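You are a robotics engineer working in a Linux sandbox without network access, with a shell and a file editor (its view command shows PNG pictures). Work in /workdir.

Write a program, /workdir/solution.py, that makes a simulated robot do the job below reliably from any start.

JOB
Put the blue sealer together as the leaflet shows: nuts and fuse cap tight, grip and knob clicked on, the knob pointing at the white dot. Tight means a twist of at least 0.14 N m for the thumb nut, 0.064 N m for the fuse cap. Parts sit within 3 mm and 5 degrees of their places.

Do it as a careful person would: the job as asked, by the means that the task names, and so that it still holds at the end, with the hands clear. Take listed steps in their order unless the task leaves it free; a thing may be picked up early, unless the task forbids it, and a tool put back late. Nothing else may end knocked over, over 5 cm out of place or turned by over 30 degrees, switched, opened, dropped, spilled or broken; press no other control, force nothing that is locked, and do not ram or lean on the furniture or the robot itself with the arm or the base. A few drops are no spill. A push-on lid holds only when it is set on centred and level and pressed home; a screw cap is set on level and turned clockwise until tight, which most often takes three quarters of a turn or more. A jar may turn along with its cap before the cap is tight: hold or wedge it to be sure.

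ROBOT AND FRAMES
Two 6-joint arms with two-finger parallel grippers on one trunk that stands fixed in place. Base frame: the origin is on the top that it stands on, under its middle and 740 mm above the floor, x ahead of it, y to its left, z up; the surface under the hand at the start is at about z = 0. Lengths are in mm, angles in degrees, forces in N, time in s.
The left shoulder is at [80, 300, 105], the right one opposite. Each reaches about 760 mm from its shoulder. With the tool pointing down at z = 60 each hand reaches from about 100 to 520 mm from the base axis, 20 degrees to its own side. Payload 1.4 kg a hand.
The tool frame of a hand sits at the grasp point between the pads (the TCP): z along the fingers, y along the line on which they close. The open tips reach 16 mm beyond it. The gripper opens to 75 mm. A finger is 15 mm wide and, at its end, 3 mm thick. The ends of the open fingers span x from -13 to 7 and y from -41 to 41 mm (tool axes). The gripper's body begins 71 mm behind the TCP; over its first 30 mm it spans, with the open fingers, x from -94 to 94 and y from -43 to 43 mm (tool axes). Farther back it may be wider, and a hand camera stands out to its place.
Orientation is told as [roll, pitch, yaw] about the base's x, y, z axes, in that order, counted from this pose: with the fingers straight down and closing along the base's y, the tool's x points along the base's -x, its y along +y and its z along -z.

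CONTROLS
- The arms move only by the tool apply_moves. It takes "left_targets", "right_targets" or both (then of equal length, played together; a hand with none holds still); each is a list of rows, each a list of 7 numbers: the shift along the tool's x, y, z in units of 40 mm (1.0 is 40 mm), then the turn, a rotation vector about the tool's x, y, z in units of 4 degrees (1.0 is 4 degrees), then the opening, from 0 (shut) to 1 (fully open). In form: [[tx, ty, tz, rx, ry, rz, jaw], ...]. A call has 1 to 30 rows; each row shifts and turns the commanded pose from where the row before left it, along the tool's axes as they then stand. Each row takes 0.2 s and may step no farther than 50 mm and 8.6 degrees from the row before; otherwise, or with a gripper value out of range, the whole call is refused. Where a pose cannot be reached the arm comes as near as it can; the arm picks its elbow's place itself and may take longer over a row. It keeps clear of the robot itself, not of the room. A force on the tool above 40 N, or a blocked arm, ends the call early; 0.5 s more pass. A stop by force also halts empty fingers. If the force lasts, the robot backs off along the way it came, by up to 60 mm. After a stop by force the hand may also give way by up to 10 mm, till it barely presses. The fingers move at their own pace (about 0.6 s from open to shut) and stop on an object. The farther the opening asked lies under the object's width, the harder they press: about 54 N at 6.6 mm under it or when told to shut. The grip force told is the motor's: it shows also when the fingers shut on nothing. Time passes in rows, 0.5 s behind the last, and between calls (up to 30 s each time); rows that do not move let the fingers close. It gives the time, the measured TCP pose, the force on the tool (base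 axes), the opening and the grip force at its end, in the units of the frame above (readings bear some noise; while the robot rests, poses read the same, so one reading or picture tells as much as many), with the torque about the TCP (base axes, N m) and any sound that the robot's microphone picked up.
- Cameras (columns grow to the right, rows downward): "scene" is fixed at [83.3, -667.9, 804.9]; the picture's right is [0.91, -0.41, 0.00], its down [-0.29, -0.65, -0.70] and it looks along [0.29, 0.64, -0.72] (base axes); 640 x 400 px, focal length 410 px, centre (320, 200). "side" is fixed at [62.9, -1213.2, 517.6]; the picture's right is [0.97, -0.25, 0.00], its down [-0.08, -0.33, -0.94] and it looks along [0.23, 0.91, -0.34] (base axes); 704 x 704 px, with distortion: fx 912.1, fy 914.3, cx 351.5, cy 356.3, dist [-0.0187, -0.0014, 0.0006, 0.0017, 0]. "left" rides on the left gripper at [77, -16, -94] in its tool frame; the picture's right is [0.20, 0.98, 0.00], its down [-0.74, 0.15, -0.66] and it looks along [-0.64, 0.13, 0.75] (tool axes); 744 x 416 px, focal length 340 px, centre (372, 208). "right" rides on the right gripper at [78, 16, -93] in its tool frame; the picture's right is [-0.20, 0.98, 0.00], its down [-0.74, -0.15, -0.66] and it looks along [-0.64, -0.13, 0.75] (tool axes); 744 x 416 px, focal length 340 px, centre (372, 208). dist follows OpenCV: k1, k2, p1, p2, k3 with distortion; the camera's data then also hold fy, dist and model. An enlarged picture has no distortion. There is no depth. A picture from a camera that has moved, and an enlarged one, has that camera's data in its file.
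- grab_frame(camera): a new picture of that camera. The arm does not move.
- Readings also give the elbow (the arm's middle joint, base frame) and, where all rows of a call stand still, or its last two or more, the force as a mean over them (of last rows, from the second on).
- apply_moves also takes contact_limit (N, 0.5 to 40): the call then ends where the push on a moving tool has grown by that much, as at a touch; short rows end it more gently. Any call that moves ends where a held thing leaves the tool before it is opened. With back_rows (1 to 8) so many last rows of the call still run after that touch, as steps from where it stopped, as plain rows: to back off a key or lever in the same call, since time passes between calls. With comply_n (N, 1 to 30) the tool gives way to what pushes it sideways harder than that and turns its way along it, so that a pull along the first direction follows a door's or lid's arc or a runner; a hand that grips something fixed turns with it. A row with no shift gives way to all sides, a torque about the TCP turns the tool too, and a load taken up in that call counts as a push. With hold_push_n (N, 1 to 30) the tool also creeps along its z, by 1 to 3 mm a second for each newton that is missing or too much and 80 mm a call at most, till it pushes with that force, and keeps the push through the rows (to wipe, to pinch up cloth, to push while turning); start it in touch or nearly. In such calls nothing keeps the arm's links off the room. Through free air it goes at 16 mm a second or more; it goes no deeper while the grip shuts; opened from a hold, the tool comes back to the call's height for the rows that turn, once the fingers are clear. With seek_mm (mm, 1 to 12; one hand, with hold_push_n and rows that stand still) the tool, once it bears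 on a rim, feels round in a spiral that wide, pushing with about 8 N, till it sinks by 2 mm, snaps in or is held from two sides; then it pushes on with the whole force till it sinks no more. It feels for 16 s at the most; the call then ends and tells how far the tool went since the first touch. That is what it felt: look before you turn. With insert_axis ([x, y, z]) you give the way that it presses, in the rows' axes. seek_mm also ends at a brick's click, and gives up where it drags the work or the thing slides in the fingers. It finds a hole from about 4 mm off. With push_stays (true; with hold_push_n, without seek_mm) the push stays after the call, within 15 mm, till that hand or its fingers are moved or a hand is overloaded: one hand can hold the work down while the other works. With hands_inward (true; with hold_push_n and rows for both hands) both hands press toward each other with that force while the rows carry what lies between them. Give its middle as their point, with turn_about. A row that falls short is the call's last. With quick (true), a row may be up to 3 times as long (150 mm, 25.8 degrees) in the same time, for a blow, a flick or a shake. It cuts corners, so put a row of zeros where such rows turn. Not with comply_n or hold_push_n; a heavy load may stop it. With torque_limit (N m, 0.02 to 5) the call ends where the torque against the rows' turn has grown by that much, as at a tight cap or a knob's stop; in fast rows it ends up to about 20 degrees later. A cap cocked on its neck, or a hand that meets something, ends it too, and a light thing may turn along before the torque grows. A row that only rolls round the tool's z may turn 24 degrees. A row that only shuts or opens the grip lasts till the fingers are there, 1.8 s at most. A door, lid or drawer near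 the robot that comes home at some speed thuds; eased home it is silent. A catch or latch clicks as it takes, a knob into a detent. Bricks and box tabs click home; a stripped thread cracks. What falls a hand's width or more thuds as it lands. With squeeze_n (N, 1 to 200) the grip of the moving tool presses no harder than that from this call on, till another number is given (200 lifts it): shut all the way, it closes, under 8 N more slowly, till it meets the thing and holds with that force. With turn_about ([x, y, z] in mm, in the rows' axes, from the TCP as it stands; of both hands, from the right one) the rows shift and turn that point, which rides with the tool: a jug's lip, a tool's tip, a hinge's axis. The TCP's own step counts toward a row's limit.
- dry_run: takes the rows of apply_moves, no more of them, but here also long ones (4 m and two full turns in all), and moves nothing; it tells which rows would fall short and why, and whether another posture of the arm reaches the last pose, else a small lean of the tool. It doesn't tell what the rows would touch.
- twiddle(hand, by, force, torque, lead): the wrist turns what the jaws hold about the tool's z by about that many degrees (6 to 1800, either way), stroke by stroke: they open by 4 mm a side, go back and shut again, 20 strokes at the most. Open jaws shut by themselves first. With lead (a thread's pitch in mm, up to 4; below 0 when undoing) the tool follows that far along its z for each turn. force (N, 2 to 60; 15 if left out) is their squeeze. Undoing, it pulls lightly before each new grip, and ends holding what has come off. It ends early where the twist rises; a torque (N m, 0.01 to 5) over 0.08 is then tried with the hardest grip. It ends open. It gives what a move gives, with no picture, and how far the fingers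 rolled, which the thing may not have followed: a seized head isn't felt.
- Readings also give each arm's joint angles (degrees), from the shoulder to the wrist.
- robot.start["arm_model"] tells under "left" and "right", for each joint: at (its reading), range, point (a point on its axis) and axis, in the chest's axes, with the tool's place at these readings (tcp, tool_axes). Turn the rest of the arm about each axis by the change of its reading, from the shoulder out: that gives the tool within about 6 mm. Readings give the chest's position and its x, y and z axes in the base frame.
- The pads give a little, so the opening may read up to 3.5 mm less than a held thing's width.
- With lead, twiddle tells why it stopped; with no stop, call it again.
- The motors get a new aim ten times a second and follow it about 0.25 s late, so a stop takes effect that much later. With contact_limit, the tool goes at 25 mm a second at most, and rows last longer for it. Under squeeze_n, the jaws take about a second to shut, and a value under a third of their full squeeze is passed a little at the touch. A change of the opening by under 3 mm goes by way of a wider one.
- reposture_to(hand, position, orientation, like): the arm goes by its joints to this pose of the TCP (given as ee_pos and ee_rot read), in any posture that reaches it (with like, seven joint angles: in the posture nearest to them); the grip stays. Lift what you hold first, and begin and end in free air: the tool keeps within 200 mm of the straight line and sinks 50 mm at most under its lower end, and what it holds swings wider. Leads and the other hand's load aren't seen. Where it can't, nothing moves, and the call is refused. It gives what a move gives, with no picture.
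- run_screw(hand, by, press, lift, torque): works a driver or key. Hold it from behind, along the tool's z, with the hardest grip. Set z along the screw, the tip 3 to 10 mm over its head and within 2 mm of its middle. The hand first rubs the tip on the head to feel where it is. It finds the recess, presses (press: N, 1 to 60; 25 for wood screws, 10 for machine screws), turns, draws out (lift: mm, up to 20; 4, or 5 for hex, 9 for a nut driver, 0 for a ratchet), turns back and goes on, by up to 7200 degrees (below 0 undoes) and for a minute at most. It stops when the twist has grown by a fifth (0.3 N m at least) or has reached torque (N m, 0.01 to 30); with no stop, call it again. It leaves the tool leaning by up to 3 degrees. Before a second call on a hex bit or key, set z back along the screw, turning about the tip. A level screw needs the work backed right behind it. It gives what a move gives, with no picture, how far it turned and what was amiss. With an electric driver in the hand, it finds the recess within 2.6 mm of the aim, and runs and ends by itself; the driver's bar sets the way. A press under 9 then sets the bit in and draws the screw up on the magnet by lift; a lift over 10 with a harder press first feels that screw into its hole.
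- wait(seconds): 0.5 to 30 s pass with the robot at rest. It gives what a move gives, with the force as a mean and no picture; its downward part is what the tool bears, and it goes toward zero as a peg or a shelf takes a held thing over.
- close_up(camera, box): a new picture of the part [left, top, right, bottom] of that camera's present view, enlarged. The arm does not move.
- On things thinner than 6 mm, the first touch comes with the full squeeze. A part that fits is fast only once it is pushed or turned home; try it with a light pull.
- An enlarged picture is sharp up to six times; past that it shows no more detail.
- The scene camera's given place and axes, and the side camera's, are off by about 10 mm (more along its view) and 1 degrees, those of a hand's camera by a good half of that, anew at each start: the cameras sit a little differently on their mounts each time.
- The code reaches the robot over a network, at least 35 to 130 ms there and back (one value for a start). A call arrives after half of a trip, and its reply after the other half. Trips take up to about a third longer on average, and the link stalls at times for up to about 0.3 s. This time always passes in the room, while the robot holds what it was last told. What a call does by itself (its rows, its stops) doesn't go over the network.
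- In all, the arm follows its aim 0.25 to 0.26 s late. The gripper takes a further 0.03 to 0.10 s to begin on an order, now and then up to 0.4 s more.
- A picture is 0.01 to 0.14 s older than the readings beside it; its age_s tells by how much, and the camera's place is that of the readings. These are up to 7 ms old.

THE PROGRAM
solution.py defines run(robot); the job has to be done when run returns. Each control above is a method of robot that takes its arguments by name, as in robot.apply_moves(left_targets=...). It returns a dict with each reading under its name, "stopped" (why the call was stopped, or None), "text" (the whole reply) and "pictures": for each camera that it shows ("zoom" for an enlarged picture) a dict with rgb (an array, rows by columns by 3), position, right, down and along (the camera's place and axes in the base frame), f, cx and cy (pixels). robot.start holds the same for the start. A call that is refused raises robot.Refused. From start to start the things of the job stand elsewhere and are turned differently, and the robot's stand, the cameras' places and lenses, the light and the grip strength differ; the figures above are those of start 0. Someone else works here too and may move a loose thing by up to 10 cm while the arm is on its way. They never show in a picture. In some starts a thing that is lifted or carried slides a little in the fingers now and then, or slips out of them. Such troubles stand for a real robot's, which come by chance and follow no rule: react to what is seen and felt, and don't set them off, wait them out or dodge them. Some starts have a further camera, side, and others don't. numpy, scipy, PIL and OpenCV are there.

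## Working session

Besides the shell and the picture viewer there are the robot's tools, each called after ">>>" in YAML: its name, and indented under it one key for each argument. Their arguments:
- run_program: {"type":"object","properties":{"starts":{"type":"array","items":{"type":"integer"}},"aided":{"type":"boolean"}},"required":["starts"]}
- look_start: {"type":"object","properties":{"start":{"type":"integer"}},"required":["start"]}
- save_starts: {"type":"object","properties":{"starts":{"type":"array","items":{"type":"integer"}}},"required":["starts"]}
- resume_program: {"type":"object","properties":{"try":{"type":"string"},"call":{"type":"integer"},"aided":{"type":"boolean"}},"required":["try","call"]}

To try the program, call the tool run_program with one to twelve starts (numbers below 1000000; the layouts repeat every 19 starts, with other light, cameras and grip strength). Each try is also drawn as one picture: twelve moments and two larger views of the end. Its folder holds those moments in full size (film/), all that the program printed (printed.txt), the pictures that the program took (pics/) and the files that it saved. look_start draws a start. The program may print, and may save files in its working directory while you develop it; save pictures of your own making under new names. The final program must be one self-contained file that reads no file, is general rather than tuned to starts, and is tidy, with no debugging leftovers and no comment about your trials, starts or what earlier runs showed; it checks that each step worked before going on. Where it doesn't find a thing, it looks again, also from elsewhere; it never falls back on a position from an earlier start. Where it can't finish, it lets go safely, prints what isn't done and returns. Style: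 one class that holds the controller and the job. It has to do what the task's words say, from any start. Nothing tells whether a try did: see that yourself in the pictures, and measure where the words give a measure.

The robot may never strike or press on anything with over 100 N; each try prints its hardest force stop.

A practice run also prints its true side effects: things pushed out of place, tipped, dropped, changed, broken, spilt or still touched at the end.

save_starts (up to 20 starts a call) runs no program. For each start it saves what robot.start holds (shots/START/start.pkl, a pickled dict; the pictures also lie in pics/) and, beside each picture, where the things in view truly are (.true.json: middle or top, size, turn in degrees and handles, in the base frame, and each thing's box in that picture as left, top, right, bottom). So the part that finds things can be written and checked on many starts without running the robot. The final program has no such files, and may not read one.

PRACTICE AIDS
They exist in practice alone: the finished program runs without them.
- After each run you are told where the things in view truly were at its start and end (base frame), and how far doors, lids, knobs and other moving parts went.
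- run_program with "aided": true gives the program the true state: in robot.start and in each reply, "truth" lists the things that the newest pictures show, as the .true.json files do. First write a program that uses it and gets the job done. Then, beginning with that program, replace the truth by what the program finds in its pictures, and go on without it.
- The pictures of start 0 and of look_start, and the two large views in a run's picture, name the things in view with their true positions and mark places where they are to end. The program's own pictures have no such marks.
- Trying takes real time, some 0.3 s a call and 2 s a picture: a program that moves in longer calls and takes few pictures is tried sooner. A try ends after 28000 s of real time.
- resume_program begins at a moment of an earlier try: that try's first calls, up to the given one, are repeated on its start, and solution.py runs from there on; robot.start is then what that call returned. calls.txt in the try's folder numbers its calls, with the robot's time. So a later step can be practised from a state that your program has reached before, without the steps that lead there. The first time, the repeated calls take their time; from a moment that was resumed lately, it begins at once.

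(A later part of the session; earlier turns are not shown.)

```bash
cd /workdir; cat src/g_handle.py
```

```text
    # -------- handling

    def surroundings(self, kind, pose, margin):
        return apply(pose, grid(*np.transpose([kind.low - margin, kind.high + margin])))

    def open_for(self, hand, posture, openings, enough, without=()):
        """Chooses the widest of some openings that leaves the hand room enough in a posture, else the roomiest."""
        openings = np.minimum(openings, FULL_OPENING)
        self.jaw[hand] = openings[self.clearance(hand, [posture] * len(openings), openings, (), without).clip(None, enough).argmax()]

    def approach(self, hand, part, pose, grasp):
        """Brings the open hand in front of a part."""
        posture = self.posture(hand, pose @ part.kind.grasps[grasp] @ shift(z=-45))
        self.open_for(hand, posture, part.kind.widths[grasp] + np.arange(40, 7, -8), 8)
        self.go(hand, posture)

    def enclose(self, hand, part, pose, grasp):
        """Brings the open fingers round a part."""
        kind, tool = part.kind, pose @ part.kind.grasps[grasp]
        self.open_for(hand, self.posture(hand, tool), kind.widths[grasp] + np.arange(14, 5, -2), 3, [part])
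        tips, back = apply(kind.grasps[grasp], TIP * UP)[0], -kind.grasps[grasp][:3, Z]
        deep = np.clip((np.where(back > 0, kind.high - tips, tips - kind.low) / abs(back).clip(1e-3)).min() + 4, 7, 22)
        self.glide(hand, tool @ shift(z=-deep - 10), pace=8)
        self.arrive(hand, tool @ shift(z=-deep), 1.3)
        self.glide(hand, tool, pace=2.5)

    def feel_table(self, hand):
        """The table's height beside a part that the fingers are round, as their tips feel it, if they can get there."""
        tool, tips = self.tool(hand), grid((-4.7, 3.8), (self.jaw[hand] / 2 + 1) * np.array([-1, 1]), [TIP])
        height = apply(tool, tips)[:, Z].min()
        if height > 13 or self.clearance(hand, self.posture(hand, shift(z=2 - height) @ tool), self.jaw[hand])[0] < 0.3:
            return None
        self.glide(hand, shift(z=-height - 7) @ tool, pace=2.5)
        return apply(self.tool(hand), tips)[:, Z].min()

    def clasp(self, hand, part, pose, grasp):
        """Shuts the fingers on a part and checks that they have it."""
        kind, tool = part.kind, pose @ part.kind.grasps[grasp]
        if length(place_of(tool) - place_of(self.tool(hand))) > 8:
            self.refused[hand].append(self.posture(hand, tool))
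            raise Setback(f"the fingers did not get round the {kind.name}")
        self.grip(hand, 0, squeeze_n=kind.squeeze)
        self.note("gripped", kind.name, self.opening(hand), step_between(tool, self.tool(hand)))
        if not max(kind.widths[grasp] - 4.5, 1) < self.opening(hand) < kind.widths[grasp] + 4:
            self.mistakes.append((kind, apply(pose, kind.middle)[0]))
            if part.pose is not None:
                part.lose(fallen=not kind.long)
            raise Setback(f"the {kind.name} was not caught")
        part.pose, part.grasp, part.in_hand = None, grasp, between_pads(inverse(self.tool(hand)) @ pose, kind.squared[grasp])
        self.load[hand], part.fallen = part, part.fallen and kind.rough[grasp]

    def take(self, hand, part, pose, grasp):
        """Takes hold of a part where it lies."""
        kind, part.pose = part.kind, pose
        self.park(OTHER[hand])
        self.approach(hand, part, pose, grasp)
        view = self.look(hand, self.surroundings(kind, pose, 14))
        pose, score = self.refind(view, part, [7, 18])
        self.note("before", kind.name, score, step_between(part.pose, pose), view.n, pose)
        if score < (0.12 if kind in (FUSE, ELEMENT) else 0.25) - 0.03 * self.setbacks:
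            raise Setback(f"the {kind.name} is not where it was")
        part.pose = pose
        self.enclose(hand, part, pose, grasp)
        bottom = extent(kind.bodies, pose)[0][Z]
        table = self.feel_table(hand) if bottom < 4 else None
        self.note("table", table, bottom)
        if table is not None:
            sight = place_of(view.camera) - part.middle()
            pose = shift(*sight * (min(table, 6) - bottom) / sight[Z]) @ pose
            self.enclose(hand, part, pose, grasp)
        self.clasp(hand, part, pose, grasp)

    def lift(self, hand):
        self.glide(hand, shift(z=16) @ self.tool(hand))
        self.glide(hand, shift(z=26) @ self.tool(hand), pace=10)

    def hand_over(self, hand, passing):
        """Passes a hand's load to the other hand."""
        taker, part = OTHER[hand], self.load[hand]
        self.go(hand, passing.posture)
        self.approach(taker, part, self.tool(hand) @ part.in_hand @ passing.turned, passing.second)
        tool = self.tool(hand)
        points = np.vstack([self.surroundings(part.kind, tool @ part.in_hand, 12), apply(tool, grid((-30, 10), (-30, 30), [-20]))])
        mine, theirs = ([self.look(who), self.look(who, points)] for who in (hand, taker))
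        bodies = hand_bodies(self.opening(hand)) + placed(part.kind.bodies, part.in_hand, True)
        bare = [altered(view, blockers=view.blockers[:2]) for view in theirs]
        seen = search(bare[:1], bodies, tool, grid(*[spaced(12, 1.5)] * 3, [0], [0], [0]), 2.5)[0]
        seen, score = fit(bare, bodies, tool, (6, 6, 6, 1, 1, 1), 8, seen)
        self.note("passing", part.kind.name, score, step_between(tool, seen), [v.n for v in mine + theirs], tool, seen, part.in_hand, self.opening(hand))
        for view in theirs:
            view.camera = tool @ inverse(seen) @ view.camera
        self.sight_load(hand, mine + theirs)
        pose = seen @ part.in_hand @ passing.turned
        self.enclose(taker, part, pose, passing.second)
        self.clasp(taker, part, pose, passing.second)
        self.load[hand] = None
        self.back_off(hand)
        self.park(hand)

    def sight_base(self, hand, points):
        """A whole picture, one enlarged round some points, and the base's pose as they show it."""
        views = [self.look(hand), self.look(hand, points)]
        loads = [(part.kind.bodies, self.tool(holder) @ part.in_hand, 2.0) for holder, part in self.load.items() if part is not None]
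        seen = [altered(view, blockers=view.blockers + loads) for view in self.screened(views, (), BASE)]
        guess, slack = levelled(self.base, BASE_HEIGHT), (12, 12, 5, 0.8, 0.8, 3)
        pose = search(seen[:1], self.sealer, self.base, steps_round(self.base, seen[0], spaced(12, 1), spaced(4, 4), yaw=spaced(3, 1.5)), 1.5)[0]
        pose = fit(seen[:1], self.sealer, guess, slack, 6, pose)[0]
        pose, score = fit(seen, self.sealer, guess, slack, 5, pose)
        self.note("base", score, step_between(guess, pose), views[0].n, pose)
        self.base_lost = score < 0.4
        if self.base_lost:
            raise Setback("the base was not made out")
        return views, pose

    def observe(self, hand, points, watched=True):
        """Pictures of work on the base from the working hand and from the other, brought into line by the base."""
        views, self.base = self.sight_base(hand, points)
        if watched:
            more, base = self.sight_base(OTHER[hand], points)
            for view in more:
                view.camera = self.base @ inverse(base) @ view.camera
            views += more
        for view in views:
            view.blockers = view.blockers + [(self.sealer, self.base, -0.5)]
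        return views

    def watch(self, hand, kind, pose, crossing=()):
        """Sends a hand to where its camera sees a part and the base, from above or `crossing` some directions."""
        top = apply(pose, grid(np.linspace(kind.low[X], kind.high[X], 5), [0], [kind.high[Z]]))
        points, worth = np.vstack([top, top - 15 * UP, apply(self.base, BASE_TOP)]), np.repeat([1, 0.25], [10, len(BASE_TOP)])
        self.jaw[hand] = FULL_OPENING
        self.go(hand, self.vantage(hand, points, (200, 400) if len(crossing) else (170, 260), worth, crossing=crossing)[0])

    def gather(self, kind, pose):
        """Sends both hands to look at a place on the base, and tells the one that looks from above."""
        hand = self.nearest(place_of(pose))
        self.park(OTHER[hand])
        self.watch(hand, kind, pose)
        self.watch(OTHER[hand], kind, pose, [unit(place_of(self.tool(hand) @ self.mount[hand]) - place_of(pose))])
        return hand

    def sight_part(self, views, kind, guess, start, slack, axes, loyalty=0.0):
        """Fits a part to pairs of whole and enlarged pictures, near a guess and near another start. The second fit
        wins only if it is better by `loyalty` for each millimetre that it lies from the first."""
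        fits = [fit(views if kind.long else views[1::2], kind.bodies, guess, slack, 4, pose, axes) for pose in (guess, start)]
        near, far = (np.mean([agreement(view, kind.bodies, pose, 1.2) for view in views[1::2]]) for pose, _ in fits)
        jump = length(apply(fits[0][0], kind.balls[:, :3]) - apply(fits[1][0], kind.balls[:, :3])).max()
        pose, score = fits[int(far > near + 0.01 + loyalty * min(jump, 6))]
        return pointed(views[1], pose) if kind is KNOB and pose[Z, Z] > 0.9 else pose, score

    def sight_moved(self, views, kind, guess, trials, slack):
        """Fits a part that may have been moved from a guess by some trial motions, which are tried in turns."""
        pose, views = guess, [coarsened(view, guess) for view in views]
        for motions in trials:
            pose = search(views[1::2], kind.bodies, pose, step_between(pose, motions @ pose), 1.8)[0]
        return self.sight_part(views, kind, guess, pose, slack, guess)

    def sight_load(self, hand, views):
        """Brings up to date how a part sits in the hand: across the hand's own line of sight, then along it.
        Tells how well the pictures show it."""
        part, tool = self.load[hand], self.tool(hand)
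        kind, pinch = part.kind, tool @ PINCH
        pose = guess = tool @ between_pads(part.in_hand, kind.squared[part.grasp])
        views = [coarsened(view, guess) for view in views]
        sight = unit((apply(part.in_hand, kind.middle)[0] * (kind is PIN or not kind.long) - place_of(self.mount[hand])) * (1, 0, 1))
        for some, deep, across in ((views[1:2], spaced(10, 5), spaced(9, 0.75)), (views[1::2], spaced(12, 0.75), spaced(1.5, 0.75))):
            steps = grid(deep, spaced(0.7, 0.7), across, [0], spaced(15, 1.5), [0])
            steps[:, :3] = steps[:, :3] @ np.array([sight, (0, 1, 0), np.cross(sight, (0, 1, 0))])
            pivot = pinch if kind.long else shift(*apply(pose, kind.middle)[0] - place_of(tool)) @ tool
            pose = search(some, kind.bodies, pose, step_between(pose, pivot @ nudge(steps) @ inverse(pivot) @ pose), 1.5)[0]
        slack, axes = ((3, 1.2, 2, 0.05, 4, 1.5), guess) if kind.long else ((3, 1, 2, 0.3, 3, 0.3), tool)
        pose, score = self.sight_part(views, kind, guess, pose, slack, axes, 0.012 * (kind is PIN or not kind.long))
        self.note("load", kind.name, score, step_between(pinch, pose @ inverse(guess) @ pinch), [v.n for v in views], pose, self.base, [agreement(v, kind.bodies, pose, 1.2) for v in views[1::2]])
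        if score > 0.4:
            part.in_hand = inverse(tool) @ pose
        return score

    def tool_for(self, hand, goal, lift):
        """The tool's pose that holds its load `lift` short of a goal on the base."""
        part = self.load[hand]
        return self.base @ shift(*lift * part.kind.way) @ goal @ inverse(part.in_hand)

    def misses(self, kind, pose, goal):
        """How far a part's ends are from their places at most: along the way that it comes, and across it."""
        gaps = apply(inverse(self.base) @ pose, kind.ends) - apply(goal, kind.ends)
        askew = 0.6 * abs(yaw_of(inverse(self.base @ goal) @ pose)) if kind is KNOB else 0
        return (gaps @ kind.way).max(), max(length(np.cross(gaps, kind.way)).max(), askew)

    def at_place(self, kind, middle, goal):
        """Whether a part with its middle there is in its place, or partly so."""
        gap = apply(inverse(self.base), middle)[0] - apply(goal, kind.middle)[0]
        return gap @ kind.way < kind.entry + 2 and length(np.cross(gap, kind.way)) < 7

    def held_misses(self, hand, goal):
        part = self.load[hand]
        return self.misses(part.kind, self.tool(hand) @ part.in_hand, goal)

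    def measure(self, hand, goal):
        """Looks at the base and at the load, unless that is deep in its place, and tells how it misses its goal."""
        part = self.load[hand]
        kind, sunk = part.kind, part.kind.entry - self.held_misses(hand, goal)[0]
        points = np.vstack([self.surroundings(kind, pose, 8) for pose in (self.base @ goal, self.tool(hand) @ part.in_hand)])
        if kind in (FUSE, PIN, GRIP) and sunk > 6 - 2 * (kind is GRIP):
            self.observe(hand, points, False)
        elif self.sight_load(hand, self.observe(hand, points)) < 0.4 - 0.04 * self.setbacks and sunk < 1:
            part.fallen = True
            raise Setback(f"the {kind.name} does not sit in the fingers as it should")
        self.note("misses", *self.held_misses(hand, goal), step_between(self.base @ goal, self.tool(hand) @ part.in_hand))
        return self.held_misses(hand, goal)

    def inspect(self, hand, part, goal, watched=True):
        """Looks where a part is that should be at its goal, and tells how far short of it."""
        kind, place = part.kind, self.base @ goal
        self.grip(hand, FULL_OPENING)
        views = self.observe(hand, self.surroundings(kind, place, 14), watched)
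        place, loose = self.base @ goal, watched and kind not in (FUSE, PIN)
        lift, x, y, yaw = grid(np.arange(-2, kind.entry + 2), spaced(4 * loose * (not kind.long), 1), spaced(4 * loose, 1),
                               spaced(600 / kind.high[X] * kind.long * loose, 70 / kind.high[X])).T
        trials = [self.base @ shift(*np.outer(lift, kind.way).T) @ goal @ shift(x, y) @ turn(Z, yaw) @ inverse(place),
                  place @ shift(spaced(12 * kind.long * loose, 0.7)) @ inverse(place)]
        slack = (3, 3, 4, 2 - 1.5 * kind.long, 2, 4) if loose else (*0.3 + 4 * abs(kind.way @ goal[:3, :3]), 0.3, 0.3, 0.3)
        part.pose, score = self.sight_moved(views, kind, place, trials, slack)
        self.note("inspect", kind.name, score, step_between(place, part.pose), [v.n for v in views], part.pose, self.base, [agreement(coarsened(v, place), kind.bodies, part.pose, 1.2) for v in views[1::2]])
        if score < 0.35:
            part.lose()
            return np.inf
        return self.misses(kind, part.pose, goal)[0]

    def back_off(self, hand):
        """Opens the fingers a little and draws them back."""
        self.grip(hand, self.opening(hand) + 9)
        self.glide(hand, self.tool(hand) @ shift(z=-14), pace=3)
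        self.glide(hand, self.tool(hand) @ shift(z=-28), pace=10)

    def let_go(self, hand):
        part, self.load[hand] = self.load[hand], None
        part.pose, part.in_hand = self.tool(hand) @ part.in_hand, None
        self.back_off(hand)

    def set_down(self, hand, pose):
        """Stands the load on the table."""
        part = self.load[hand]
        tool = pose @ inverse(part.in_hand)
        self.go(hand, self.posture(hand, shift(z=28) @ tool))
        self.glide(hand, shift(z=-3) @ tool)
        self.let_go(hand)
        part.pose, part.fallen = pose, part.fallen or pose[Z, :3] @ part.kind.rests[0][Z, :3] < 0.9

    def put_away(self, hand):
        """Sets the load down wherever that is easy, upright if it can be."""
        part = self.load[hand]
        self.park(OTHER[hand])
        hanging = DOWN @ part.in_hand
        for rest in part.kind.rests + [shift(z=max(-extent(part.kind.bodies, hanging)[0][Z], TIP + 2)) @ hanging]:
            poses = self.resting_places(part, rest)[:, None] @ part.kind.turns
            far = length(place_of(poses) - place_of(self.tool(hand))) / 300
            costs = self.rate(hand, poses @ inverse(part.in_hand), far, self.opening(hand) + 9, np.outer([1.5, 28], UP), part)
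            if np.isfinite(costs).any():
                return self.set_down(hand, poses[np.unravel_index(costs.argmin(), costs.shape)])
        raise Setback(f"there is no place for the {part.kind.name}")

    def rub(self, part, spots, moves):
        """Brings the shut fingertips down to the handiest of some spots on or beside a part, and through moves from there."""
        yaw, tilt, lean = grid(np.arange(0, 360, 30), spaced(50, 10), spaced(45, 15)).T
        tools = shift(*spots.T)[:, None] @ turn(Z, yaw) @ turn(Y, tilt) @ turn(X, lean) @ DOWN @ shift(z=-TIP)
        on_top = moves[0][Z] < -5
        lifts = np.array([0 * UP, moves[-1] * (1, 1, 0) * on_top, 22 * UP]) + 3 * UP
        costs = {hand: self.rate(hand, tools, np.arange(len(spots))[:, None] / 2, 0, lifts, part if on_top else None) for hand in SIDES}
        hand = min(SIDES, key=lambda hand: costs[hand].min())
        if not np.isfinite(costs[hand]).any():
            raise Setback(f"the {part.kind.name} can't be reached")
        tool = tools[np.unravel_index(costs[hand].argmin(), costs[hand].shape)]
        self.park(OTHER[hand])
        self.jaw[hand] = FULL_OPENING / 2
        self.go(hand, self.posture(hand, shift(z=25) @ tool @ shift(z=-20)))
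        before, on_base, points = part.pose, inverse(self.base) @ part.pose, self.surroundings(part.kind, part.pose, 14)
        if part.middle()[Z] > BASE_HEIGHT:
            self.observe(hand, points, False)
            part.pose = self.base @ on_base
        else:
            part.pose = self.refind(self.look(hand, points), part, [7, 18])[0]
        tool = part.pose @ inverse(before) @ tool
        self.note("rub", part.kind.name, hand, costs[hand].min(), -tool[2, 2], step_between(before, part.pose))
        self.jaw[hand] = 0
        self.glide(hand, shift(z=22) @ tool, pace=8)
        self.arrive(hand, shift(z=15) @ tool, 1.3)
        self.glide(hand, *shift(*np.transpose(moves)) @ tool, pace=2.5)
        self.note("rubbed", step_between(tool, self.tool(hand)), np.array(self.reply[hand + "_wrist_force"]))
        self.glide(hand, self.tool(hand) if on_top else tool)
        self.glide(hand, shift(z=30) @ self.tool(hand), pace=6)

    def drag(self, part):
        """Slides a part that is hard to take toward where there is more room and the reach is shorter."""
        kind, (far, angle) = part.kind, grid([55, 95], np.arange(16) * np.pi / 8).T
        moves = np.c_[far * np.cos(angle), far * np.sin(angle), 0 * far]
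        points = apply(part.pose, kind.balls[:, :3]) + np.multiply.outer([0.2, 0.45, 0.7, 1], moves)[:, :, None]
        room = self.gaps(points, 0, [part], floor=False).min(2).clip(None, 50).sum(0)
        reach = np.min([abs(length(part.middle() + moves - place_of(root)) - 300).clip(130) for root in self.roots.values()], 0)
        move = moves[(room - reach / 2 - far / 8 + self.random.random(len(far)) * 8 * self.setbacks).argmax()]
        spots = apply(part.pose, kind.middle + np.outer([0, -0.3, 0.3, -0.6, 0.6][:1 + 4 * kind.long], (kind.high - kind.middle) * (1, 0, 0)))
        self.note("drag", kind.name, part.middle(), move)
        self.rub(part, spots + (extent(kind.bodies[:1], part.pose)[1][Z] - part.middle()[Z]) * UP, np.array([0 * move, move]) - 10 * UP)
        part.pose = shift(*move) @ part.pose
        part.lose(fallen=not kind.long)

    def fetch(self, kind, goal, part=None):
        """Gets a part into a hand in a grasp that suits its goal. Tells the hand and how the part is to be turned there."""
        for attempt in range(7):
            parts = self.locate(kind) if part is None or part.pose is None else [part]
            parts = [part for part in parts if part.middle()[Z] > BASE_HEIGHT / 2] or parts
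            plan = self.plan(parts, goal)
            part = parts[0] if plan is None else plan.part
            there = self.at_place(kind, part.middle(), goal)
            if not there:
                if not self.examine(part, self.nearest(part.middle()) if plan is None else plan.hand):
                    continue
                plan = self.plan([part], goal)
            draggable = kind.long and extent(kind.bodies, part.pose)[0][Z] < 4 and attempt < 2
            if plan is None or draggable and plan.cost > (12, 7.5, np.inf)[self.setbacks % 3]:
                self.drag(part)
                continue
            self.note("plan", kind.name, plan.hand, plan.cost, plan.final, plan.passing is not None, -(plan.start @ kind.grasps[plan.grasp])[2, 2], kind.rough[plan.grasp])
            hand, end = plan.hand, inverse(self.base) @ plan.end
            self.take(hand, part, plan.start, plan.grasp)
            if not (there and plan.final):
                self.lift(hand)
            if plan.passing is not None:
                self.hand_over(hand, plan.passing)
                hand = OTHER[hand]
            if plan.final:
                return hand, end
            if plan.passing is None:
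                self.set_down(hand, plan.end)
            else:
                self.put_away(hand)
        raise Setback(f"the {kind.name} could not be taken in a way that suits its place")
```

```bash
cd /workdir; cat src/h_fit.py
```

```text
    # -------- fitting

    def hover(self, hand, goal, lift):
        part = self.load[hand]
        self.arrive(hand, self.tool_for(hand, goal, lift), 0.8, apply(part.in_hand, part.kind.balls[:, :3]))

    def line_up(self, hand, goal, lift):
        """Brings the load in line with its goal, `lift` short of it, and tells how far short it is then seen."""
        for attempt in range(4):
            self.hover(hand, goal, lift)
            short, aside = self.measure(hand, goal)
            if aside < 1 + 0.3 * attempt:
                break
        return short

    def wiggle(self, hand, tool, middle, way, arm=np.inf):
        """Feels round in a spiral about a pose of the tool, across a way and, with an `arm`, turning about `middle`."""
        count = np.arange(1, 29)
        size = np.interp(count, [0, 22, 28], [1, 4.5, 0])
        first = unit(np.cross(way, (1, 0, 0)))
        across = np.outer(size * np.cos(0.8 * count), first) + np.outer(size * np.sin(0.8 * count), np.cross(way, first))
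        tools = shift(*(middle + across).T) @ turn(Z, np.degrees(size * np.sin(0.5 * count) / arm)) @ shift(*-middle) @ tool
        self.steer(hand, [self.posture(hand, pose) for pose in (*tools, tool)])

    def peck(self, hand, goal, short):
        """Taps round about the mouth where the load is held up. Gives the goal, shifted to where it went in."""
        way = self.load[hand].kind.way
        for count in range(1, 13):
            angle = 2.4 * count + self.setbacks
            near = shift(*1.15 * np.sqrt(count) * (np.array([np.cos(angle), 0, 0]) + np.sin(angle) * np.cross(way, (1, 0, 0)))) @ goal
            self.glide(hand, self.tool_for(hand, near, short + 4))
            self.hover(hand, near, short + 4)
            self.glide(hand, self.tool_for(hand, near, short - 5), pace=2)
            if self.held_misses(hand, goal)[0] < short - 2.5:
                return near
        return goal

    def advance(self, hand, goal, short):
        """Moves the load in, a little at a time, and feels round where it is held up. Tells whether it got in."""
        part, snags, snagged = self.load[hand], 0, False
        kind, way = part.kind, self.base[:3, :3] @ part.kind.way
        while snags < 3:
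            at_mouth = short > kind.entry - 2.5
            depth = max(min(short, kind.entry) - (5.5 if snagged or at_mouth else 10), kind.drop - 1.5)
            if snagged and at_mouth and (snags > 1 or kind in (PIN, CAP)):
                goal = self.peck(hand, goal, short)
            else:
                self.glide(hand, self.tool_for(hand, goal, depth), pace=2)
                if snagged:
                    self.wiggle(hand, self.tool_for(hand, goal, depth), place_of(self.base @ goal), way, 100 if kind.long and way[Z] > 0.5 else np.inf)
            before, (short, aside) = short, self.measure(hand, goal)
            if part.clicked or short < min(kind.entry - 1.6, kind.drop + kind.play + 0.8) and aside < 3:
                if kind in (COVER, LEVER) and aside > 1.1:
                    self.line_up(hand, goal, 2)
                self.glide(hand, self.tool_for(hand, goal, kind.drop - (5 if kind is PIN else 1.5)), pace=2.5)
                return True
            snagged = short > min(before, kind.entry) - 2 or short > depth + 4
            snags += snagged
        return False

    def insert(self, hand, goal):
        """Brings the load into its place, as far as it is to be held."""
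        part = self.load[hand]
        kind = part.kind
        if not self.at_place(kind, apply(self.tool(hand) @ part.in_hand, kind.middle)[0], goal):
            self.go(hand, self.posture(hand, shift(z=16) @ self.tool_for(hand, goal, kind.entry + 5)))
        self.watch(OTHER[hand], kind, self.base @ shift(*(kind.entry + 3) * kind.way) @ goal, self.tool(hand)[:3, (X, Z)].T)
        short, aside = self.measure(hand, goal)
        for _ in range(2):
            posture = self.posture(hand, self.tool_for(hand, goal, kind.drop))
            if self.clearance(hand, posture, self.opening(hand), (), [part], PARKED)[0] < -4 - self.setbacks:
                raise Setback(f"the {kind.name} has shifted too far in the fingers")
            if short > kind.entry - 1.6 or aside > 3:
                if short < kind.entry + 2:
                    self.glide(hand, shift(*(kind.entry + 4 - short) * self.base[:3, :3] @ kind.way) @ self.tool(hand))
                short = self.line_up(hand, goal, kind.entry + 4)
            if self.advance(hand, goal, short):
                return
            short, aside = self.held_misses(hand, goal)[0], np.inf
        raise Setback(f"the {kind.name} does not go in")

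    def press(self, hand, goal):
        """Presses the load down on its place till it clicks, or with about 30 N."""
        part, tool = self.load[hand], self.tool_for(hand, goal, 0)
        for depth in range(5, 80, 5):
            if part.clicked or self.reply[hand + "_wrist_force"][Z] > 30 or (tool - self.tool(hand))[Z, 3] > 8:
                break
            if self.lead(hand, [self.posture(hand, shift(z=-depth) @ tool)] * 2):
                break
            self.note("press", depth, np.array(self.reply[hand + "_wrist_force"]), step_between(tool, self.tool(hand)), self.reply.get("heard"))
        self.steer(hand, [self.posture(hand, self.tool(hand))] * 2)

    def strokes(self, axis, width):
        """The hand, and the tool's poses about an upright axis, for the longest and straightest stroke clockwise."""
        yaws, found = np.arange(360, -360, -7.5), []
        for hand in SIDES:
            x, y, _ = place_of(axis) - place_of(self.roots[hand])
            radial = shift(*place_of(axis)) @ turn(Z, np.degrees(np.arctan2(y, x)))
            for rise, outward, tilt in grid([0, 1.5], [0, 5, 10, 15], [0, -10, 10, -20, 20, -30, 30]):
                tools = radial @ shift(z=rise) @ turn(Y, -outward) @ turn(Z, yaws) @ turn(Y, tilt) @ DOWN @ shift(z=4 - TIP)
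                free = np.isfinite(self.toil(hand, tools, 8 * UP))
                if free.any():
                    free[free] = self.clearance(hand, joints_for(self.roots[hand], tools[free]), width + 10, (), self.parts, PARKED) > 1.8 - self.setbacks / 2
                    run = max(np.split(np.arange(len(yaws)), np.flatnonzero(np.diff(free)) + 1), key=lambda run: free[run].sum())
                    found.append((free[run].sum() / (1 + rise / 5 + (outward / 7) ** 2 + (tilt / 20) ** 2), hand, tools[run]))
        worth, hand, tools = max(found, key=lambda option: option[0], default=(0, None, None))
        if not worth or len(tools) < 6:
            raise Setback("there is no room to turn the hand")
        return hand, tools

    def screw(self, part, goal):
        """Screws a part down, stroke by stroke with a light grip, then tightens it with the hardest."""
        kind = part.kind
        head = shift(z=kind.high[Z] - 3.5)
        hand, tools = self.strokes(self.base @ goal @ head, kind.width)
        tools = inverse(self.base) @ tools
        self.note("strokes", hand, len(tools), np.degrees(np.arccos(-tools[[0, -1], 2, 2].clip(-1, 1))))
        self.park(OTHER[hand])
        at, self.jaw[hand] = len(tools) // 2, kind.width + 11
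        self.go(hand, self.posture(hand, self.base @ shift(z=kind.drop + 32) @ tools[at]))
        lift = min(self.inspect(hand, part, goal, False), kind.drop + 1)
        self.jaw[hand] = kind.width + 11
        self.glide(hand, self.base @ shift(z=lift + 22) @ tools[at], pace=10)
        self.arrive(hand, self.base @ shift(z=lift + 10) @ tools[at], 1.3)
        self.glide(hand, self.base @ shift(z=lift) @ tools[at])
        for _ in range(int(3200 / 7.5 / (len(tools) - 1)) + 3):
            postures = np.array([self.posture(hand, tool) for tool in self.base @ shift(z=lift) @ tools])
            self.steer(hand, [*postures[at:0:-3], postures[0]], quick=True)
            self.sag[hand] += (postures[0] - self.joints(hand)) / 2
            self.grip(hand, 0, squeeze_n=10)
            if abs(self.opening(hand) - kind.width) > 3:
                raise Setback(f"the fingers lost the {kind.name}")
            stopped = self.lead(hand, [*postures[3:-1:3], postures[-1]], torque_limit=0.1 if kind.twist > 0.1 else 0.06, quick=True)
            at = abs(postures[:, 5] - self.joints(hand)[5]).argmin()
            self.note("stroke", at, self.reply[hand + "_torque"][Z], self.opening(hand), apply(inverse(self.base @ goal) @ self.tool(hand), [(0, 0, TIP)])[0], stopped and stopped[20:60], self.reply.get("heard"))
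            lift, stiff = max(0.0, lift - at * 7.5 / 360 * 0.8), "torque" in str(stopped) or self.reply[hand + "_torque"][Z] > 0.12
            self.grip(hand, kind.width + 11)
            if stiff:
                self.steer(hand, [*postures[at:0:-3], postures[0]], quick=True)
                tight = self.tighten(hand, postures, kind.twist)
                at = abs(postures[:, 5] - self.joints(hand)[5]).argmin()
                if tight:
                    self.back_off(hand)
                    return hand
                self.grip(hand, kind.width + 11)
        raise Setback(f"the {kind.name} does not get tight")

    def tighten(self, hand, postures, twist):
        """Turns on in small steps till the readings, which include the wrist's friction, show well over a twist."""
        self.grip(hand, 0, squeeze_n=200)
        twists, wanted = [0.0], 0.07 + 1.6 * twist
        for share in np.arange(0.3, min(len(postures) - 1, 64 * twist), 2 * twist):
            posture = postures[int(share)] + share % 1 * (postures[int(share) + 1] - postures[int(share)])
            self.steer(hand, [posture] * 2)
            twists.append(self.reply[hand + "_torque"][Z])
            if np.mean(twists[-2:]) > wanted or twists[-1] > 1.3 * wanted:
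                self.note("tight", np.round(twists, 2).tolist(), self.reply.get("heard"))
                return True
        self.note("not tight", np.round(twists, 2).tolist())
        return False

    # -------- the steps

    def find_peg(self, goal):
        """The palm grip's place on the pressure arm, which has some play on its hinge."""
        hand = self.gather(GRIP, self.base @ goal @ shift(z=-16))
        views = self.observe(hand, self.surroundings(GRIP, self.base @ goal @ shift(z=-10), 25))
        for view in views:
            view.blockers = view.blockers[:-1]
        arm = self.base @ goal @ inverse(PEG)
        hinge = arm @ shift(132, 0, 11)
        yaw, pitch = grid(spaced(3.5, 0.15), spaced(1.2, 0.15)).T
        pose, score = self.sight_moved(views, LEVER, arm, [hinge @ turn(Z, yaw) @ turn(Y, pitch) @ inverse(hinge)], (1, 3, 2, 0.3, 0.6, 1.2))
        self.note("inspect", LEVER.name, score, step_between(arm, pose), [v.n for v in views], pose, self.base, [likeness(v, LEVER.bodies, pose) for v in views[1::2]])
        if score < 0.3:
            raise Setback("the peg was not made out")
        return shift(*place_of(inverse(self.base) @ pose @ PEG))

    def sits(self, part, goal):
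        """Whether a part was last seen sitting as it should before any screwing."""
        if part is None or part.pose is None:
            return False
        kind, play = part.kind, part.kind.play + min(0.25 * self.setbacks, 1)
        short, aside = self.misses(kind, part.pose, goal)
        return (part.clicked or part.pushes >= kind.pushes) and short < play + (kind.drop if kind.twist else 0) and aside < play

    def rub_in(self, part, goal):
        """Works a clamp strip that lies on its dowels down onto them, since the fingers can't grasp it there."""
        spot = (40 * np.sign((part.pose[:3, X] @ UP) or 1), 0, part.kind.high[Z])
        spots = apply(part.pose, [spot])
        size, angle = np.linspace(0, 4, 16), np.arange(16) * 1.2
        move = (apply(self.base @ goal, [spot]) - spots) * (1, 1, 0)
        self.rub(part, spots, np.vstack([0 * move, move + np.c_[size * np.cos(angle), size * np.sin(angle), 0 * size], move]) - 7 * UP)

    def push_home(self, part, goal):
        """Pushes a part that is nearly in its place with the shut fingertips: the pin on its head, others from above."""
        kind = part.kind
        if kind is PIN:
            head, way = apply(self.base @ goal, [(kind.low[X], 0, -3)]), self.base[:3, :3] @ kind.way
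            gap = max(self.misses(kind, part.pose, goal)[0], 0) + 12
            self.rub(part, head + gap * way, np.outer([0, -gap - 6], way))
        else:
            self.rub(part, apply(part.pose, [kind.high * UP]), np.outer([-10, -25 - 5 * part.pushes], UP))
        part.pushes += 1

    def set_in(self, kind, goal, part):
        """Fetches a part, brings it into its place and lets it go. Tells the part and the hand."""
        hand, end = self.fetch(kind, goal, part)
        part = self.load[hand]
        self.insert(hand, end)
        if kind.clicks:
            self.press(hand, end)
        if kind is GRIP and part.clicked:
            end = shift(y=-goal[Y, 3]) @ end
            if self.held_misses(hand, end)[1] > 1.5:
                self.line_up(hand, end, 1)
        self.let_go(hand)
        return part, hand

    def install(self, kind, goal):
        """Does one step of the leaflet and checks it. An earlier attempt may have left the part at its place."""
        place = self.find_peg(goal) if kind is GRIP else goal
        part = next((part for part in self.parts if part.kind is kind and part.middle() is not None
                     and length(part.middle() - apply(self.base @ place, kind.middle)[0]) < kind.entry + 25), None)
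        if part is not None:
            self.inspect(self.gather(kind, self.base @ place), part, place)
        if not self.sits(part, goal):
            hand, begun = None, self.setbacks % 3 and part is not None and part.pose is not None
            if begun and kind is STRIP:
                self.rub_in(part, goal)
            elif not (begun and kind.pushes and not part.clicked and self.at_place(kind, part.middle(), place)):
                part, hand = self.set_in(kind, place, part)
            if kind.pushes and not part.clicked:
                self.push_home(part, place)
                hand = None
            self.inspect(hand or self.gather(kind, self.base @ goal), part, goal)
            if not self.sits(part, goal):
                raise Setback(f"the {kind.name} does not sit right")
        if kind is GRIP:
            self.push_home(Part(PIN, self.base @ HINGE), HINGE)
        if kind.twist and self.inspect(self.screw(part, goal), part, goal, False) > 2.5 + self.setbacks / 2:
            raise Setback(f"the {kind.name} is not down on its seat")
        self.parts.remove(part)
        self.sealer = self.sealer + placed(kind.bodies, goal)

    def draw_clear(self, hand, goal):
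        """Draws a hand back from whatever it is at."""
        part = self.load[hand]
        if part is not None and part.clicked:
            self.let_go(hand)
        elif part is not None and self.at_place(part.kind, apply(self.tool(hand) @ part.in_hand, part.kind.middle)[0], goal):
            self.glide(hand, shift(*self.base[:3, :3] @ part.kind.way * (part.kind.entry + 6)) @ self.tool(hand))
        if self.clearance(hand, self.joints(hand), self.opening(hand), self.load_balls(hand))[0] < 8:
            if self.load[hand] is None:
                self.back_off(hand)
            self.glide(hand, shift(z=20) @ self.tool(hand))

    def recover(self, goal):
        """Brings both hands into free air, and empty, after a setback."""
        for hand in sorted(SIDES, key=lambda hand: self.load[hand] is not None):
            with suppress(Setback):
                self.draw_clear(hand, goal)
            if self.load[hand] is not None:
                self.put_away(hand)
        if self.base_lost:
            self.relocate_base()

    def persist(self, action, goal, tries):
        """Tries an action again and again till it works, and tells whether it did."""
        for self.setbacks in range(tries):
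            try:
                if self.setbacks:
                    self.recover(goal)
                action()
                return True
            except (Setback, ValueError) as setback:
                print(f"Setback: {setback}")
                self.note("setback", repr(setback))
        return False

    def clear_away(self, goal):
        self.recover(goal)
        for hand in SIDES:
            self.jaw[hand] = FULL_OPENING
            self.park(hand)

    def assemble(self):
        """Does the whole job, or as much of it as can be done in the leaflet's order."""
        done, goal = 0, SAME
        if self.persist(self.calibrate, goal, 3) and self.persist(self.survey, goal, 3):
            for kind, goal in STEPS:
                if not self.persist(lambda: self.install(kind, goal), goal, 12):
                    break
                done += 1
        self.persist(lambda: self.clear_away(goal), goal, 4)
        left = ", ".join(kind.name for kind, _ in STEPS[done:])
        print(f"Not done: {left}." if left else "The sealer is put together.")


def run(robot):
    SealerAssembly(robot).assemble()
```

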